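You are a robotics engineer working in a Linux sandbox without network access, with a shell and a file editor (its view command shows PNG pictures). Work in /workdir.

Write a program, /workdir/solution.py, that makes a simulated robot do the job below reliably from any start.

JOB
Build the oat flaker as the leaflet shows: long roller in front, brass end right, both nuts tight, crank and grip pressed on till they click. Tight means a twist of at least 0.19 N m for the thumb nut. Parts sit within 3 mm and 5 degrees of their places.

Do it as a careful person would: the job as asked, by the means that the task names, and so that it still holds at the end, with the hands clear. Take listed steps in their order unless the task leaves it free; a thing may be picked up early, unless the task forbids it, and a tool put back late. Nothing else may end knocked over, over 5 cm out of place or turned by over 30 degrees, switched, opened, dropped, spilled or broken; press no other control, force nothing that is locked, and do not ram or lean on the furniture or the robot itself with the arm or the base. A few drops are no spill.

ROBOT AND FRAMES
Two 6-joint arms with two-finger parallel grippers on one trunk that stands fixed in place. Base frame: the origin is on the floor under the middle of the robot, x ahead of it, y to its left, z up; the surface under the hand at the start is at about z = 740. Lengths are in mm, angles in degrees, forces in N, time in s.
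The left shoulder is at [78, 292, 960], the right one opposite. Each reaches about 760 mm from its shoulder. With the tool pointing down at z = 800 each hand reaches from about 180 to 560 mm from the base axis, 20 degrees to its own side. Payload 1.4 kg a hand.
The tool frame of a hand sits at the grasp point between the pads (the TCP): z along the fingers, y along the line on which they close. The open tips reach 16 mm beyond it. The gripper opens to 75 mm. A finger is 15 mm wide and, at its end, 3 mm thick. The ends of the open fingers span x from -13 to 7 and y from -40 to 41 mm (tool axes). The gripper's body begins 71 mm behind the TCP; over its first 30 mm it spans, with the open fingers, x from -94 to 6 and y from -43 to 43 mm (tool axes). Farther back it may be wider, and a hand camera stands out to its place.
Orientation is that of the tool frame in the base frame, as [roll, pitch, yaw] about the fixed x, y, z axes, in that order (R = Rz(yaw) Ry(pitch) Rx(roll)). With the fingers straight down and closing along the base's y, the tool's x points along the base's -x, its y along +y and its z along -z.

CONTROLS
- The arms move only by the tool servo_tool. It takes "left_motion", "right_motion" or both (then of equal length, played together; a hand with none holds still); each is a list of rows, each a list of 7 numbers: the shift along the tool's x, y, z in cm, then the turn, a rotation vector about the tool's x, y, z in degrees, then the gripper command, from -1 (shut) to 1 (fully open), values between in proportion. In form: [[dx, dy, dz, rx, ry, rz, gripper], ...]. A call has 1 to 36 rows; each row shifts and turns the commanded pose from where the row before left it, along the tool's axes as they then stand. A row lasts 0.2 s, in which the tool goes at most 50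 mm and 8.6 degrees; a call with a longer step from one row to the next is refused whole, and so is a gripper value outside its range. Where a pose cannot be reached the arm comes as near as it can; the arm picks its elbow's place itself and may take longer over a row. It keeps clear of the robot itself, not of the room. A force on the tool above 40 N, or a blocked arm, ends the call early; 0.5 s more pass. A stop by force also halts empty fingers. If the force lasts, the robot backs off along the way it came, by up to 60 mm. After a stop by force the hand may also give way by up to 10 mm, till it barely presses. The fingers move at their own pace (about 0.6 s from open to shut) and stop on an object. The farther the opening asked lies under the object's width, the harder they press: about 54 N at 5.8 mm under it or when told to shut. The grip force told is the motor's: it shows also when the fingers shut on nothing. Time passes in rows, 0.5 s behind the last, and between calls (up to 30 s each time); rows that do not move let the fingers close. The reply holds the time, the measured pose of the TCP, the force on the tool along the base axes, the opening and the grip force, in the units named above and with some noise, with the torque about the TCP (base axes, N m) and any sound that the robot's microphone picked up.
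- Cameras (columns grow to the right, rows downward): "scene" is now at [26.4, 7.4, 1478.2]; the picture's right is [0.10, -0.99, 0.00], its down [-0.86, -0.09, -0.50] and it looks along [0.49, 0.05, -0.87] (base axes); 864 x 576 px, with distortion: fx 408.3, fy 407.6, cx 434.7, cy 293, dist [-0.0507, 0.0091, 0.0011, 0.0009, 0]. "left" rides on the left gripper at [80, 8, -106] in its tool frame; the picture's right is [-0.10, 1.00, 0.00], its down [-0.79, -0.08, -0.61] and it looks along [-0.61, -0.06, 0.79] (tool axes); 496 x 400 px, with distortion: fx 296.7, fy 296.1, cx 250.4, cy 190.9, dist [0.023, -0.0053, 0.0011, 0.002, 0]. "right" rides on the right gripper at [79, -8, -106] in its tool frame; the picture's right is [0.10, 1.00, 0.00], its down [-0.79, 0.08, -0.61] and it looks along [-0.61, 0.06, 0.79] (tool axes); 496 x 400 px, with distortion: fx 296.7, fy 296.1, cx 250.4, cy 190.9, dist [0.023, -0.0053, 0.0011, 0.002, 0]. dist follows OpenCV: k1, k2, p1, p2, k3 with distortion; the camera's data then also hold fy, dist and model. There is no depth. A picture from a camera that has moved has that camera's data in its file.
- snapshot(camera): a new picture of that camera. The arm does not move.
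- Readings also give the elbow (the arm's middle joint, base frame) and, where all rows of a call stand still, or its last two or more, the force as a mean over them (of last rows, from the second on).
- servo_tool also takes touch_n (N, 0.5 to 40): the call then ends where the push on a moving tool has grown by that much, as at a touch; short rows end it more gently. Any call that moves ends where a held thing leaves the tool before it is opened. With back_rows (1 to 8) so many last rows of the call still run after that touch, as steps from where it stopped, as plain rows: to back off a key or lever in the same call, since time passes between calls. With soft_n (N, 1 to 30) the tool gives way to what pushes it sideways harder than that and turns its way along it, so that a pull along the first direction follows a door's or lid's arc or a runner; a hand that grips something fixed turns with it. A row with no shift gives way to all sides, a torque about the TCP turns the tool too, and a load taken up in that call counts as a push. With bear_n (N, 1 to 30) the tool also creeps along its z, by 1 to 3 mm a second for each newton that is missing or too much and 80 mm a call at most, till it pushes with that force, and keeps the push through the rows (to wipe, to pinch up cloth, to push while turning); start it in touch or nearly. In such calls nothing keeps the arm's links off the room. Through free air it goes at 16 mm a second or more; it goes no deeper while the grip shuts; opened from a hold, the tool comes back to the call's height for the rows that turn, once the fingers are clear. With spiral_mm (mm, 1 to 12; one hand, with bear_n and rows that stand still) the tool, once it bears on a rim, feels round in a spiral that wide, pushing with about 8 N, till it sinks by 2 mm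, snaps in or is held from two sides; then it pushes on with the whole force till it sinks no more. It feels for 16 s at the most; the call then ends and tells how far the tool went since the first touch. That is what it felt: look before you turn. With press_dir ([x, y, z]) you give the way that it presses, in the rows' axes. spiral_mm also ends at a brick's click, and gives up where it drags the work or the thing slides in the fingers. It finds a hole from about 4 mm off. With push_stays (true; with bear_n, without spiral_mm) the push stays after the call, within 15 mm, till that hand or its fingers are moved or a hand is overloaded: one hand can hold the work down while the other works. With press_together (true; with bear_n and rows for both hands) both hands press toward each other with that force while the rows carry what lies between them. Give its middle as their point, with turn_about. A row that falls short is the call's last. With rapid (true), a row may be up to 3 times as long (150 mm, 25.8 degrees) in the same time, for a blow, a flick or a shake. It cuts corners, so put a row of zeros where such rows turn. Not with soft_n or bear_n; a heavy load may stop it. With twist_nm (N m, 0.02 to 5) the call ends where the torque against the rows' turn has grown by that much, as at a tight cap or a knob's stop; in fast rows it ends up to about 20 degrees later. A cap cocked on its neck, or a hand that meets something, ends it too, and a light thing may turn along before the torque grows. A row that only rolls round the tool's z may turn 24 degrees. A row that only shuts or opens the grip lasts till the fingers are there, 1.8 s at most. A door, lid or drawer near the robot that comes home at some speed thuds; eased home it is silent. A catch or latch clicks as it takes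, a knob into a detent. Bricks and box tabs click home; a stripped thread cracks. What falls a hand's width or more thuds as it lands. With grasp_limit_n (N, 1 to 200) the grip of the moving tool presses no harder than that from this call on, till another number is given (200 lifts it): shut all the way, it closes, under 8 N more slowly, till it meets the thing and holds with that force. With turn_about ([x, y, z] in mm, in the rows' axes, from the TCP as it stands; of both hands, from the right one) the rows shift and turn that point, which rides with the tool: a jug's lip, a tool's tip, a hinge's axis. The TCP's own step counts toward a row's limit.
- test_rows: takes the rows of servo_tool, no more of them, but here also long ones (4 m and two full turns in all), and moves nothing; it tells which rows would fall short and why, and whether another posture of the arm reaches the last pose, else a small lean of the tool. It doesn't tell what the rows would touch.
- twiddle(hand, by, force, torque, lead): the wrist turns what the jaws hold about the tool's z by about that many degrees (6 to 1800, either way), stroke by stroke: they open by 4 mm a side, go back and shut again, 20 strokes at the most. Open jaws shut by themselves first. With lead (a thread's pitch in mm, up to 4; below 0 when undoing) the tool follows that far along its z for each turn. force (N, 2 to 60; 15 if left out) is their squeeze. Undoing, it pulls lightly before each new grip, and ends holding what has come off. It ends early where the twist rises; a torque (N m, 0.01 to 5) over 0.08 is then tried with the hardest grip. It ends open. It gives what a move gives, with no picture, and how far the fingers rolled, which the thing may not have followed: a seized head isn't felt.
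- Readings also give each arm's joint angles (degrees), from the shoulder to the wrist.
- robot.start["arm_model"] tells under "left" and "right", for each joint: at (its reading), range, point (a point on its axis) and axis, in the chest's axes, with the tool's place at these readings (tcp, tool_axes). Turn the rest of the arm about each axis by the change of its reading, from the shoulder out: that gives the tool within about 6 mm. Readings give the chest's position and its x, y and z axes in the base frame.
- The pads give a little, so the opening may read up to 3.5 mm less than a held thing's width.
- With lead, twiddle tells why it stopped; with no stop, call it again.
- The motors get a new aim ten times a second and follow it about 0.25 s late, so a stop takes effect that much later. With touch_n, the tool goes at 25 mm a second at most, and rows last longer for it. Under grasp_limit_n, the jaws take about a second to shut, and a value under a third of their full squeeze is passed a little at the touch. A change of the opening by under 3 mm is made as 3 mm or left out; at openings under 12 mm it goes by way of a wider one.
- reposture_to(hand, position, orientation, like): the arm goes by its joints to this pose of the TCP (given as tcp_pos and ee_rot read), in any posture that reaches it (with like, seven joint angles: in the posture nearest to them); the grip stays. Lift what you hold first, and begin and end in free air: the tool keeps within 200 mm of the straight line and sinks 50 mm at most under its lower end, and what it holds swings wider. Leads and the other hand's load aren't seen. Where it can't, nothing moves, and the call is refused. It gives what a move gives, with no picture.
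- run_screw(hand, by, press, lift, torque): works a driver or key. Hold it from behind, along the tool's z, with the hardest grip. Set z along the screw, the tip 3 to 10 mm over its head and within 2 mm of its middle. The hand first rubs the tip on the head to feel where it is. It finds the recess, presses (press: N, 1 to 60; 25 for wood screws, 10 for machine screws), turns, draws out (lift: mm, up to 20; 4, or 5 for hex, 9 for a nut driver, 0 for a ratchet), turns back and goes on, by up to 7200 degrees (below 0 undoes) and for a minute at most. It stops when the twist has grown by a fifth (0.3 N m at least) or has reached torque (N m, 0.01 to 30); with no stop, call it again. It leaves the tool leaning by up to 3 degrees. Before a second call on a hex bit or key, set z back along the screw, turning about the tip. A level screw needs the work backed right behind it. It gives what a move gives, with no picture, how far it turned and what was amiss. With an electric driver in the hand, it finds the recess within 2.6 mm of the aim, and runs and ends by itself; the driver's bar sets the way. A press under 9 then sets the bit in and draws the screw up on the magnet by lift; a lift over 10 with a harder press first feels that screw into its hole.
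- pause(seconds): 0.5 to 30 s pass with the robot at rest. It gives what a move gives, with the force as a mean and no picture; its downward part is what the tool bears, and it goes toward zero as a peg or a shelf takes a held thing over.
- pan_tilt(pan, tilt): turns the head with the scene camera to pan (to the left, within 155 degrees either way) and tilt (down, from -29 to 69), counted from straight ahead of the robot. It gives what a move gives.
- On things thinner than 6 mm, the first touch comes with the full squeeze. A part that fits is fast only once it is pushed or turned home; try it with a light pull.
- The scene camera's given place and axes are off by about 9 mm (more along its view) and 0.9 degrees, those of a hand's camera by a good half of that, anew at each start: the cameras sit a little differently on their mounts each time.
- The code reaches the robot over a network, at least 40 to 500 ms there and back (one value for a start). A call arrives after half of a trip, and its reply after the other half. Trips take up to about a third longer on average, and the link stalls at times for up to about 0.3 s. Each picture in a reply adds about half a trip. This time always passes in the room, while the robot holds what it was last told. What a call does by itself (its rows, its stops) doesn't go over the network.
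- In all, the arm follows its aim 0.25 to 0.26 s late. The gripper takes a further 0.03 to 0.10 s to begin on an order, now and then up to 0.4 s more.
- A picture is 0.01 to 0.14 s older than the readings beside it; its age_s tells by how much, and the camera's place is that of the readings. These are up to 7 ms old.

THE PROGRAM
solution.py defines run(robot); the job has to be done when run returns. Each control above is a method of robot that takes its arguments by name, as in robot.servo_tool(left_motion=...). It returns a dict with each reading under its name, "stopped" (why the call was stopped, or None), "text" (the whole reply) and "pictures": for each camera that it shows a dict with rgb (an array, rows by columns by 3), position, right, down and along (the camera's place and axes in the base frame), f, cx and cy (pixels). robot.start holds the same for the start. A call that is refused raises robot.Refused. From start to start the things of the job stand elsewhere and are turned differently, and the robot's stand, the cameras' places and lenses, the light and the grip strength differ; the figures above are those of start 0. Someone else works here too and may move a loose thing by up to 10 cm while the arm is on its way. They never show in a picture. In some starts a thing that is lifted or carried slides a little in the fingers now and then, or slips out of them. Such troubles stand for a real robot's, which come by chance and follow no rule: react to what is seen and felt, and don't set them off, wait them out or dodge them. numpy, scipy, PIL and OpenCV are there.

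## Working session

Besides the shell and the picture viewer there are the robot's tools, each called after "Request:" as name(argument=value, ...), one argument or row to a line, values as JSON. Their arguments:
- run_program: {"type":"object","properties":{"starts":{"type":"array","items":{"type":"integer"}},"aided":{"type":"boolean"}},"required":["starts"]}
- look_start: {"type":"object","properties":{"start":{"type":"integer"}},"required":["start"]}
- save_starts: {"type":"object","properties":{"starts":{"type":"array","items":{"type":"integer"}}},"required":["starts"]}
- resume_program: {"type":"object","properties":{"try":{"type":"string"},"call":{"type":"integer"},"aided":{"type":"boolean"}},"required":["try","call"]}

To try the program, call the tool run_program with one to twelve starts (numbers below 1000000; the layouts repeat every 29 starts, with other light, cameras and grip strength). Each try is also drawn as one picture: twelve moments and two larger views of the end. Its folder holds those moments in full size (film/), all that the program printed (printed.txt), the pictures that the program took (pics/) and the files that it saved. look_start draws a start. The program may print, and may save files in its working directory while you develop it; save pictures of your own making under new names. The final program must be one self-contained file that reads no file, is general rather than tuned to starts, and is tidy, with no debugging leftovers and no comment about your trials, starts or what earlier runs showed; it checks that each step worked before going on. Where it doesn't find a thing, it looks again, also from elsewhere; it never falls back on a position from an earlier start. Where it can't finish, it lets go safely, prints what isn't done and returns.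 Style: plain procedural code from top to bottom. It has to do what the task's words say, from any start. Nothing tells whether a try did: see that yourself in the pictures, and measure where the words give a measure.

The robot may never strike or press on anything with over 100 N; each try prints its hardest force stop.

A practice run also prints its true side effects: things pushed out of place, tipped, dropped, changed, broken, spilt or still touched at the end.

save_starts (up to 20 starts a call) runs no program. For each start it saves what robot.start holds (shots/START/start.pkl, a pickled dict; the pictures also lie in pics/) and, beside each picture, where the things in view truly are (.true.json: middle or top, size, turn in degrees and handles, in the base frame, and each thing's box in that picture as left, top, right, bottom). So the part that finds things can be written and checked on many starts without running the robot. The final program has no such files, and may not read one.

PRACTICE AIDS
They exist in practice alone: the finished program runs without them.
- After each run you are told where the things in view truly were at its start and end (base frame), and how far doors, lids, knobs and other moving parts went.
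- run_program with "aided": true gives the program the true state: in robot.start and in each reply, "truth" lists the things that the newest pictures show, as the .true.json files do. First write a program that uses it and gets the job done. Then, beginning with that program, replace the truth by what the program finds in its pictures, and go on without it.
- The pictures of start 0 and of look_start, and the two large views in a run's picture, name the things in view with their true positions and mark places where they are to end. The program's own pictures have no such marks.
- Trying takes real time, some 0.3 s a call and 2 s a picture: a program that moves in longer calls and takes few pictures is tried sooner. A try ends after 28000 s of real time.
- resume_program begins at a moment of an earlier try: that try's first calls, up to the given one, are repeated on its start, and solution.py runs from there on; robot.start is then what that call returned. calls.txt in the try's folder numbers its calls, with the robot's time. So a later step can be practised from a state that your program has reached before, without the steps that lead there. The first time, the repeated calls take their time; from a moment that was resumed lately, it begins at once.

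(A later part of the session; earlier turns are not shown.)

```bash
cd /workdir && cat src/l_job.py
```

```text
# ------------------------------------------------------------------ the steps of the leaflet

NUT_OPENING = 36.0
NUT_TORQUE = 0.33
NUT_CLUTCH = 15.0
GRIP_SEAT = shift(10.2, 0, -62.7)
CRANK_ROOM = hull_of([box((88, 290), (-70, 35), (0, 60))], 8.0)
FINGERTIPS = np.array([(x, y, 16.0) for x in (-5, 6.3) for y in (-3, 3)])


def mount(robot, kind, host, seat, gates):
    """Fetches a part and sets it down into its seat on the host."""
    fit = fetch_for(robot, kind, host, seat, gates)
    insert(robot, fit)
    let_go(robot, fit)
    check_seated(robot, fit["hand"], fit["name"], seat, Z)


def mount_bearing(robot, side, back):
    cheek = min((name for name in things if things[name]["kind"] == "cheek"), key=lambda name: -side * things[name]["local"][0, 3])
    mount(robot, "bearing", cheek, shift(0, 18.6 * back * np.sign(things[cheek]["local"][1, 1]), 75.4), [30])


def nut_stroke(name, seat):
    """The hand that can turn a nut farthest in one go, and the tool's poses on the base for that stroke."""
    strokes = []
    for hand, tilt in itertools.product(HANDS, (0, 8, 15)):
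        world = surroundings(hand, (name,), PARKED[OTHER[hand]])
        grasps = sorted((seat @ shift(z=11) @ turn(2, angle) @ DOWN @ turn(1, -tilt) @ shift(0.5, 0, -11) for angle in range(0, 360, 6)),
                        key=lambda grasp: joints_for(hand, where("base") @ grasp)[5])

        def is_good(grasp):
            T = where("base") @ grasp
            return min(slack(hand, T), slack(hand, shift(z=22) @ T) + 2) > 4 and room(robot_shapes(hand, T, NUT_OPENING), world, 2) >= 2

        runs = [list(run) for good, run in itertools.groupby(grasps, is_good) if good]
        strokes += [(len(run) - tilt / 4, hand, run) for run in runs if len(run) > 4]
    if not strokes:
        raise Mishap("there is no room to turn the %s" % name)
    return max(strokes, key=lambda stroke: stroke[0])[1:]


def twist_felt(hand):
    return arms[hand]["torque"] @ Z


def tighten(robot, hand, end):
    """Twists a firmly held nut ever harder, going no farther than the tool pose `end`. Returns the twist that it bore, in N m."""
    felt = []
    for torque in range(650, 1400, 60):
        T = where(hand)
        play_joints(robot, {hand: [bearing_on(hand, T, T[:3, 3], 0 * Z, -torque * Z)] * 5})
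        felt = felt[-2:] + [twist_felt(hand)]
        log("TIGHTEN", torque, "%.2f" % twist_felt(hand), tw(inv(T) @ where(hand)), arms[hand]["force"], arms[hand]["width"])
        if len(felt) == 3 and not NUT_TORQUE / 2 < np.mean(felt) < NUT_TORQUE or gap(where(hand), end)[1] < 10:
            break
    relax(robot, hand)
    return sum(felt) / 3


def run_down(robot, name, seat):
    """Screws a nut down, stroke by stroke, in a light grip that slips when the nut is home, and then tightens it.
    Returns the hand."""
    hand, grasps = nut_stroke(name, seat)
    hold, home = dict(hand=hand, opening=NUT_OPENING, way=22 * Z), False
    log("STROKE", hand, len(grasps) * 6)
    reach_for(robot, name, hold, inv(things[name]["local"]) @ grasps[0])
    for _ in range(10 + 900 // len(grasps)):
        poses = [where("base") @ grasp for grasp in grasps]
        set_opening(robot, hand, 0, 200 if home else NUT_CLUTCH)
        if not 20 < arms[hand]["width"] < 27:
            raise Mishap("the fingers missed the %s" % name)
        if home:
            borne = tighten(robot, hand, poses[-1])
            if borne >= NUT_TORQUE:
                print("%s: tight, at a twist of %.2f N m" % (name, borne))
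                draw_back(robot, hold)
                return hand
        else:
            play_joints(robot, {hand: [bearing_on(hand, T, T[:3, 3], -1.5 * Z) for T in poses]})
        felt = twist_felt(hand)
        log("TURNED", "%.2f" % felt, tw(inv(poses[-1]) @ where(hand)), arms[hand]["force"], arms[hand]["width"])
        set_opening(robot, hand, NUT_OPENING)
        reached = np.argmin([gap(T, where(hand))[1] for T in poses])
        play_joints(robot, {hand: [joint_aim(hand, T) for T in poses[reached::-1]]})
        view = look(robot, hand)
        track_loose(view, "base")
        track(view, name, name, spread((0.1, 0.1, 0.7), 0.1), EYE)
        home = not home and (felt > 0.15 or things[name]["local"][2, 3] < seat[2, 3] - 0.3)
        log("NUT", tw(inv(seat) @ things[name]["local"]))
        settle(robot, hand, where("base") @ grasps[0], 1.5, 1.5)
    raise Mishap("the %s would not go tight" % name)


def screw_nut(robot, side):
    """Sets a nut on its rod and turns it down till it is tight."""
    seat = shift(45 * side, 0, 137.9)
    if not things[spare("nut")[0]]["parent"]:
        fit = fetch_for(robot, "nut", "base", seat, [10.1], home=6.5)
        insert(robot, fit)
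        let_go(robot, fit)
    name = spare("nut")[0]
    spot_on(robot, nearest_hand(middle_of(name)), name, [shift(z=height) @ seat for height in (5, 2, 8)], spread((0.7, 0.7, 1.5), 1.5))
    check_seated(robot, run_down(robot, name, seat), name, seat, Z)


def find_swing(robot):
    """Looks how far the crank has swung about its shaft. Returns the picture."""
    hub = shift(*things["crank"]["local"][:3, 3] * X)
    for far, aside in ((240, 35), (280, 10), (240, 60)):
        view = look_at(robot, "right", apply(where("base"), (105, -5, 75)), far, aside)
        track_loose(view, "base")
        if find_among(view, "crank", "long", [hub @ turn(0, angle) for angle in (0, 15, 30, 45, 60, 75, 90, 105, -15, -30)],
                      spread((2, 0.4, 0.4), (6, 1.5, 1.5))):
            log("SWING", tw(inv(where("base")) @ where("crank")), "on long", tw(things["crank"]["local"]))
            return view
    if not things["crank"]["placed"]:
        lose("crank")
    raise Mishap("the crank is not to be seen on its shaft")


def press_pose(hand, name, point, way):
    """The pose in which shut fingertips lie on a point of a part, to push it along a way with the least strain on the wrist."""
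    poses = np.array([frame(point, np.cross(Y + Z, way), way) @ turn(1, dip) @ turn(0, swing) @ turn(2, roll)
                      for dip in range(-40, 41, 8) for swing in range(-40, 41, 8) for roll in range(0, 360, 20)])
    for T in poses:
        ahead = FINGERTIPS @ (way @ T[:3, :3])
        T[:3, 3] -= T[:3, :3] @ FINGERTIPS[ahead > ahead.max() - 0.5].mean(0)
    strain = [np.linalg.norm(lead_for(hand, T, point, way)[3:]) for T in poses]
    cost = pose_cost(hand, poses, 0, (-30 * way, 8 * way)) + 4 * np.array(strain) + 4 * (1 - poses[:, :3, 2] @ way)
    worlds = [surroundings(hand, skip, PARKED[OTHER[hand]]) for skip in ((), (name, things[name]["parent"]))]
    for k, in ranked(cost, 500):
        if all(room(robot_shapes(hand, shift(*way * ahead) @ poses[k], 0), worlds[int(ahead > 0)], 4) >= 4 for ahead in (-30, -12, 1)):
            return poses[k]
    raise Mishap("there is no room to press on the %s" % name)


def touch(robot, hand, name, point, way):
    """Lays shut fingertips on a point of a part. Returns the tool's pose and that point, as they are then known."""
    grasp, point = inv(where(name)) @ press_pose(hand, name, point, way), apply(inv(where(name)), point)
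    travel(robot, hand, shift(*-30 * way) @ where(name) @ grasp, 0)
    arms[hand]["hold"] = dict(opening=0)
    for before in (14, 7):
        track_loose(look(robot, hand), "base")
        settle(robot, hand, shift(*-before * way) @ where(name) @ grasp)
    glide(robot, hand, shift(*way) @ where(name) @ grasp, 2)
    return where(name) @ grasp, apply(where(name), point)


def press_home(robot, name, end):
    """Holds the work down with the left hand and presses on the end of a part with the right, ever harder, till it clicks."""
    down, along = where("base")[:3, :3] @ (0.34, 0, -0.94), -where("base")[:3, 0]
    rest, spot = touch(robot, "left", "deck", apply(where("base"), (-25, -38, 137.9)), down)
    T, point = touch(robot, "right", name, apply(where(name), end * X), along)
    play_joints(robot, {"left": [bearing_on("left", rest, spot, force * down) for force in range(3, 25, 3)]})
    log("BRACED", arms["left"]["force"], tw(inv(rest) @ where("left")), "tool", inv(where("base"))[:3, :3] @ T[:3, 2] * 10)
    for force in range(4, 42, 3):
        if belief["clicked"] or -arms["right"]["force"] @ along > 34 or (where("right") - T)[:3, 3] @ along > 14:
            break
        play_joints(robot, {"right": [bearing_on("right", T, point, (force - less) * along) for less in (2, 1, 0, 0)]})
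        log("PRESS", force, inv(where("base"))[:3, :3] @ (where("right") - T)[:3, 3], tw(inv(T) @ where("right"))[3:],
            inv(where("base"))[:3, :3] @ arms["right"]["force"], "left", arms["left"]["force"], belief["clicked"])
    for hand in HANDS[::-1]:
        relax(robot, hand)
        glide(robot, hand, arms[hand]["exit"], 6)
    loosen("long", spread((1, 0.1, 0.1), 0.1))
    track_loose(look(robot, "right"), "base", 2)
    park(robot, "left")


def click_on(robot, name, end):
    """Sees to it that a part that is on its pin has clicked home."""
    for _ in range(3):
        view = find_swing(robot)
        if name == "grip" and not find_among(view, name, "crank", [shift(out) @ GRIP_SEAT for out in (2, 0, 5, 10)], spread((2, 0.4, 0.4), 1.5)):
            lose(name)
            raise Mishap("the grip is not to be seen on its pin")
        if belief["clicked"]:
            print("%s: clicked home" % name)
            return
        press_home(robot, name, end)
    raise Mishap("the %s did not click" % name)


def slip_on(robot, name, host, seat, gate, **wishes):
    """Fetches a part and slips it onto its pin as far as it goes lightly."""
    fit = fetch_for(robot, name, host, seat, [gate], X, 3.0, **wishes)
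    belief["clicked"] = False
    insert(robot, fit)
    let_go(robot, fit)


def mount_crank(robot):
    if not things["crank"]["parent"]:
        clear(robot, CRANK_ROOM, where("base"), "crank")
        regauge("long", nearest_alike(PARTS["long"], where("long"), where("base")))
        loosen("long", spread((1.2, 0.1, 0.1), 0.1))
        slip_on(robot, "crank", "long", shift(86), 12, likes=np.array([turn(0, angle) for angle in range(0, 91, 15)]))
    click_on(robot, "crank", 15.4)
    things["crank"]["placed"] = True


def mount_grip(robot):
    if not things["grip"]["parent"]:
        slip_on(robot, "grip", "crank", GRIP_SEAT, 17.6)
    click_on(robot, "grip", 47)
    check_seated(robot, "right", "grip", GRIP_SEAT, X)


def start_box(robot, seat, short):
    """Sets the box between the cheeks as far as a hand that holds its front wall can go under the deck.
    The hand's camera then looks past the work, so it is first turned toward it."""
    seat = shift(y=-short) @ seat
    fit = dict(fetch_for(robot, "box", "base", shift(z=6) @ seat, [106 - short, 7], -Y), leeway=14.0, push=2.0)
    hand = fit["hand"]
    T, world = tool_over(fit, 126 - short), surroundings(hand)
    turned = [T @ upright(T, 0 * Z) @ turn(2, angle) @ inv(upright(T, 0 * Z)) for angle in range(-30, 31, 6)]
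    turned = [U for U in turned if slack(hand, U) > 1 and room(load_of(hand, U) + robot_shapes(hand, U, 4), world, 7) >= 7]
    travel(robot, hand, max(turned, key=lambda U: (U @ MOUNT[hand])[:3, 2] @ inward(fit), default=T))
    for _ in range(2):
        inspect(robot, fit)
    insert(robot, fit)
    if arms[hand]["holds"]:
        fit["local"] = shift(y=1.0, z=-1) @ seat
        glide(robot, hand, tool_over(fit, 0), 1.5)
    let_go(robot, fit)
    spot_on(robot, hand, "box", [seat], spread((0.7, 4, 0.3), (0.3, 0.3, 1)))


def slide_box(robot):
    """Starts the box from the front and pushes it to the stop bar with a fingertip on its knob."""
    seat = shift(0, 0.9, 18.7)
    if not things["box"]["parent"]:
        start_box(robot, seat, 59.5)
    hand, way, short = nearest_hand(middle_of("base")), where("base")[:3, 1], seat[1, 3] - things["box"]["local"][1, 3]

    def tool(left):
        tip = frame(apply(where("base") @ seat, (0, -70.5 - left, 26)), np.cross(Z, way), way)
        return tip @ turn(1, 50 + 0.4 * left) @ turn(2, 90 * SIDE[hand]) @ shift(-0.6, 0, -16)

    park(robot, OTHER[hand])
    travel(robot, hand, tool(short + 18), 0)
    arms[hand]["hold"] = dict(opening=0)
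    track_loose(look(robot, hand), "base")
    settle(robot, hand, tool(short + 8))
    rows = [joint_aim(hand, tool(left)) for left in np.arange(short + 5, -2, -3)]
    push = lead_for(hand, tool(0), tool(0)[:3, 3], 2.5 * way)
    play_joints(robot, {hand: rows + [rows[-1] + share * push for share in (0.3, 0.6, 1, 1, 0.5, 0)]})
    put("box", "base", shift(y=min(0, (where(hand) - tool(0))[:3, 3] @ way)) @ seat, spread(1, 0.5))
    glide(robot, hand, tool(25), 6)
    glide(robot, hand, shift(z=50) @ tool(70), 12)
    arms[hand]["exit"] = None
    check_seated(robot, hand, "box", seat, -Y)


STEPS = ([("base", place_base)]
         + [("cheek", mount, "cheek", "base", shift(45 * side, 0, 13.2), [136, 5.5]) for side in BOTH]
         + [("bearing", mount_bearing, side, back) for back in (1, -1) for side in BOTH]
         + [("short roller", mount, "short", "base", shift(0, 18.6, 100.2), [36, 22]),
            ("long roller", mount, "long", "base", shift(0, -18.6, 100.2), [36, 22])]
         + [("keeper", mount, "keeper", "base", shift(45 * side, 0, 105.2), [31, 13.3]) for side in BOTH]
         + [("deck", mount, "deck", "base", shift(0, 0, 130.2), [20.6])]
         + [("nut", screw_nut, side) for side in BOTH]
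         + [("crank", mount_crank), ("grip", mount_grip),
            ("hopper", mount, "hopper", "deck", shift(z=1.2), [6.5]),
            ("lid", mount, "lid", "hopper", shift(z=80.5), [7.5]), ("box", slide_box)])


def attempt(robot, label, step, *details):
    """Does a step, starting it anew after a mishap. Returns whether it got done."""
    for _ in range(14):
        try:
            recover(robot)
            step(robot, *details)
            return True
        except (Mishap, robot.Refused, ValueError, LookupError) as trouble:
            print("%s: %s" % (label, trouble))
    return False


def withdraw(robot):
    for hand in HANDS:
        park(robot, hand, 75)


def do_step(robot, step, *details):
    refresh(robot)
    step(robot, *details)


def run(robot):
    begin(robot)
    left = list(STEPS)
    if attempt(robot, "finding the parts", survey):
        while left and attempt(robot, left[0][0], do_step, *left[0][1:]):
            left.pop(0)
    belief["reserved"].clear()
    attempt(robot, "drawing back", withdraw)
    print("not done: " + ", ".join(step[0] for step in left) if left else "done")
```

```bash
cd /workdir && export OMP_NUM_THREADS=1 OPENBLAS_NUM_THREADS=1 && tail -12 /tmp/all.out | cut -c1-200; python3 dev/build.py final && wc solution.py && grep -n -i -E "\blog\b|tw\(|\bos\b|open\(|pickle|trial|start [0-9]|truth|debug|_begin|after_tight|finger_shape" solution.py; python3 -m pyflakes solution.py 2>&1 | head; sed -n 1,60p solution.py
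```

```text
grip: clicked home
23 27s/11 ~bear0 ~bear0 ~grip0 ~nut 0 S8/8(65@48,65@48) l29 l29 l29 l30 l30 l15 l21 l60 l15 l30 r29 r29 Nl234 r14 Nl210 ~box0 ~cran0 r15 C(a90 w10 at[  5.  13. -21.]) Pl11/0.04 Pr17/0.09 E r45 Pl11/0.
nut 2: tight, at a twist of 0.80 N m
nut 1: tight, at a twist of 0.80 N m
crank: clicked home
grip: clicked home
25 29s/7 ~bear0 ~nut 0 ~nut 0 S7/7(65@48,105@50) l29 l29 l14 r29 l15 l0 l21 l60 l15 l30 r30 l14 Nl228 l15 Nl222 ~box0 ~grip0 l29 C(a90 w10 at[  5.  12. -18.]) Pl11/0.05 Pr17/0.12 E r50 Pl11/0.05 Pr28/
nut 1: tight, at a twist of 0.80 N m
nut 2: tight, at a twist of 0.80 N m
crank: clicked home
grip: clicked home
27 30s/8 ~bear0 ~deck0 ~grip0 S6/6(65@48,65@48) l29 l29 l15 r14 l15 ~bear4 l15 l21 l60 l15 l30 l30 l15 Nl234 r15 Nl210 ~box0 ~lid0 ~cran0 r69 C(a45 w22 at[19.  0.  6.]) Pl11/0.04 Pr17/0.09 E r45 Pl11/
  2648  17165 130534 solution.py
167:# Each material's colours beside the table's: a tolerance and a line of (log R/G, log B/G, log G) from lit to shaded.
263:def finger_shape(side):
268:FINGERS = {side: finger_shape(side) for side in (1, -1)}
279:def finger_shapes(T, width):
286:    return finger_shapes(T, width) + [
782:    return dict(picture, tone=cv2.GaussianBlur(np.log(picture["rgb"].astype(np.float32) + 30), (0, 0), 0.6))
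836:        tone = np.log(cv2.GaussianBlur(view["rgb"].astype(np.float32), (0, 0), 0.6) + 10)
915:    return all(clearance(finger, U, shape, T, 3) < 2.5 for finger, U, _ in finger_shapes(where(hand), arms[hand]["span"]))
1372:            room(finger_shapes(T, grasps["width"][g] + more), world, need, -1e6) >= need for more, need in ((3, 0.5), (6, 2.0)))
1374:                             if good and room(finger_shapes(T, width), world, 1.2, -1e6) >= 1.2]
1429:            cramped = 4 - room(finger_shapes(T, width - 1), at["worlds"][h], 4.0, TABLE - 2)
1561:        if room(finger_shapes(tools[0], widths[0]), bounded(finger_shapes(tools[1], widths[1])), 5, -1e6) < 5:
python3.13: No module named pyflakes
"""Builds the oat flaker: base, cheeks, bearings, rollers, keepers, deck, nuts, crank, grip, hopper, lid, box.

Lengths are in mm and angles in degrees unless a name says otherwise. Poses are 4x4 matrices.
"""
import itertools

import cv2
import numpy as np
from scipy.spatial import ConvexHull

TABLE = 740.0
HANDS = ("left", "right")
SIDE = {"left": 1, "right": -1}
EYE = np.eye(4)


# ------------------------------------------------------------------ poses

def shift(x=0.0, y=0.0, z=0.0):
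    T = np.eye(4)
    T[:3, 3] = x, y, z
    return T


def turn(axis, angle):
    c, s = np.cos(np.radians(angle)), np.sin(np.radians(angle))
    i, j = (axis + 1) % 3, (axis + 2) % 3
    T = np.eye(4)
    T[i, i], T[i, j], T[j, i], T[j, j] = c, -s, s, c
    return T


def inv(T):
    U = np.eye(4)
    U[:3, :3] = T[:3, :3].T
    U[:3, 3] = -T[:3, :3].T @ T[:3, 3]
    return U


def apply(T, P):
    return np.asarray(P, float) @ T[:3, :3].T + T[:3, 3]


def twist(d):
    """The pose for a shift d[:3] and a rotation vector d[3:] in radians."""
    T = shift(*d[:3])
    T[:3, :3] = cv2.Rodrigues(np.array(d[3:], float))[0]
    return T


def untwist(T):
    R = T[:3, :3]
    w = np.array([R[2, 1] - R[1, 2], R[0, 2] - R[2, 0], R[1, 0] - R[0, 1]]) / 2
    if np.trace(R) < 2.999:
        w = cv2.Rodrigues(R)[0].ravel()
    return np.concatenate([T[:3, 3], w])


def adjoint(T):
    """Carries a small twist from the frame T to the frame that T is given in."""
```

```bash
cd /workdir && cat > /tmp/chk.py <<'E'
import ast,builtins,symtable
src=open('/workdir/solution.py').read()
ns={}; exec(compile(src,'s','exec'),ns)
def walk(t,path):
    for s in t.get_symbols():
        if s.is_referenced() and s.is_global() and s.get_name() not in ns and not hasattr(builtins,s.get_name()): print('UNDEF',path,s.get_name())
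        if t.get_type()==symtable.SymbolTableType.FUNCTION and s.is_local() and s.is_assigned() and not s.is_referenced() and s.get_name()!='_':
            used=any(s.get_name() in [x.get_name() for x in c.get_symbols()] for c in allkids(t))
            if not used: print('unused local',path,s.get_name())
    for c in t.get_children(): walk(c,path+[c.get_name()])
def allkids(t):
    for c in t.get_children():
        yield c; yield from allkids(c)
walk(symtable.symtable(src,'s','exec'),[])
print('longest line',max(map(len,src.splitlines())))
E
python3 /tmp/chk.py; rm -rf /tmp/src_027; cp -r src /tmp/src_027; cp solution.py /tmp/solution_027.py; df -h /workdir | tail -1; du -sh runs
```

```text
UNDEF [] side
UNDEF [] x
UNDEF [] z
UNDEF [] a
UNDEF [] b
UNDEF [] y
UNDEF [] s
UNDEF [] t
UNDEF [] d
UNDEF [] cut
UNDEF [] back
UNDEF [] front
UNDEF [] thick
UNDEF [] hand
unused local ['model'] first
unused local ['model'] second
unused local ['model'] smooth
unused local ['finger_shape'] z
unused local ['finger_shape'] thick
unused local ['walls'] s
unused local ['walls'] along
unused local ['part'] spins
unused local ['true_pose'] weight
unused local ['guesses'] uv
unused local ['finger_edges'] a
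unused local ['finger_edges'] b
unused local ['covers_for'] back
unused local ['search'] mask
unused local ['self_fit'] good
unused local ['outside'] hand
unused local ['outside'] world
unused local ['base_path'] yaw
unused local ['rod_grips'] world
unused local ['haul'] A
unused local ['haul'] shares
unused local ['find_swing'] hub
unused local ['press_home'] rest
unused local ['press_home'] spot
unused local ['press_home'] point
unused local ['press_home'] force
unused local ['start_box'] world
unused local ['slide_box'] push
longest line 159
/dev/vda        252G  4.6G   77G   6% /
2.3G	runs
```

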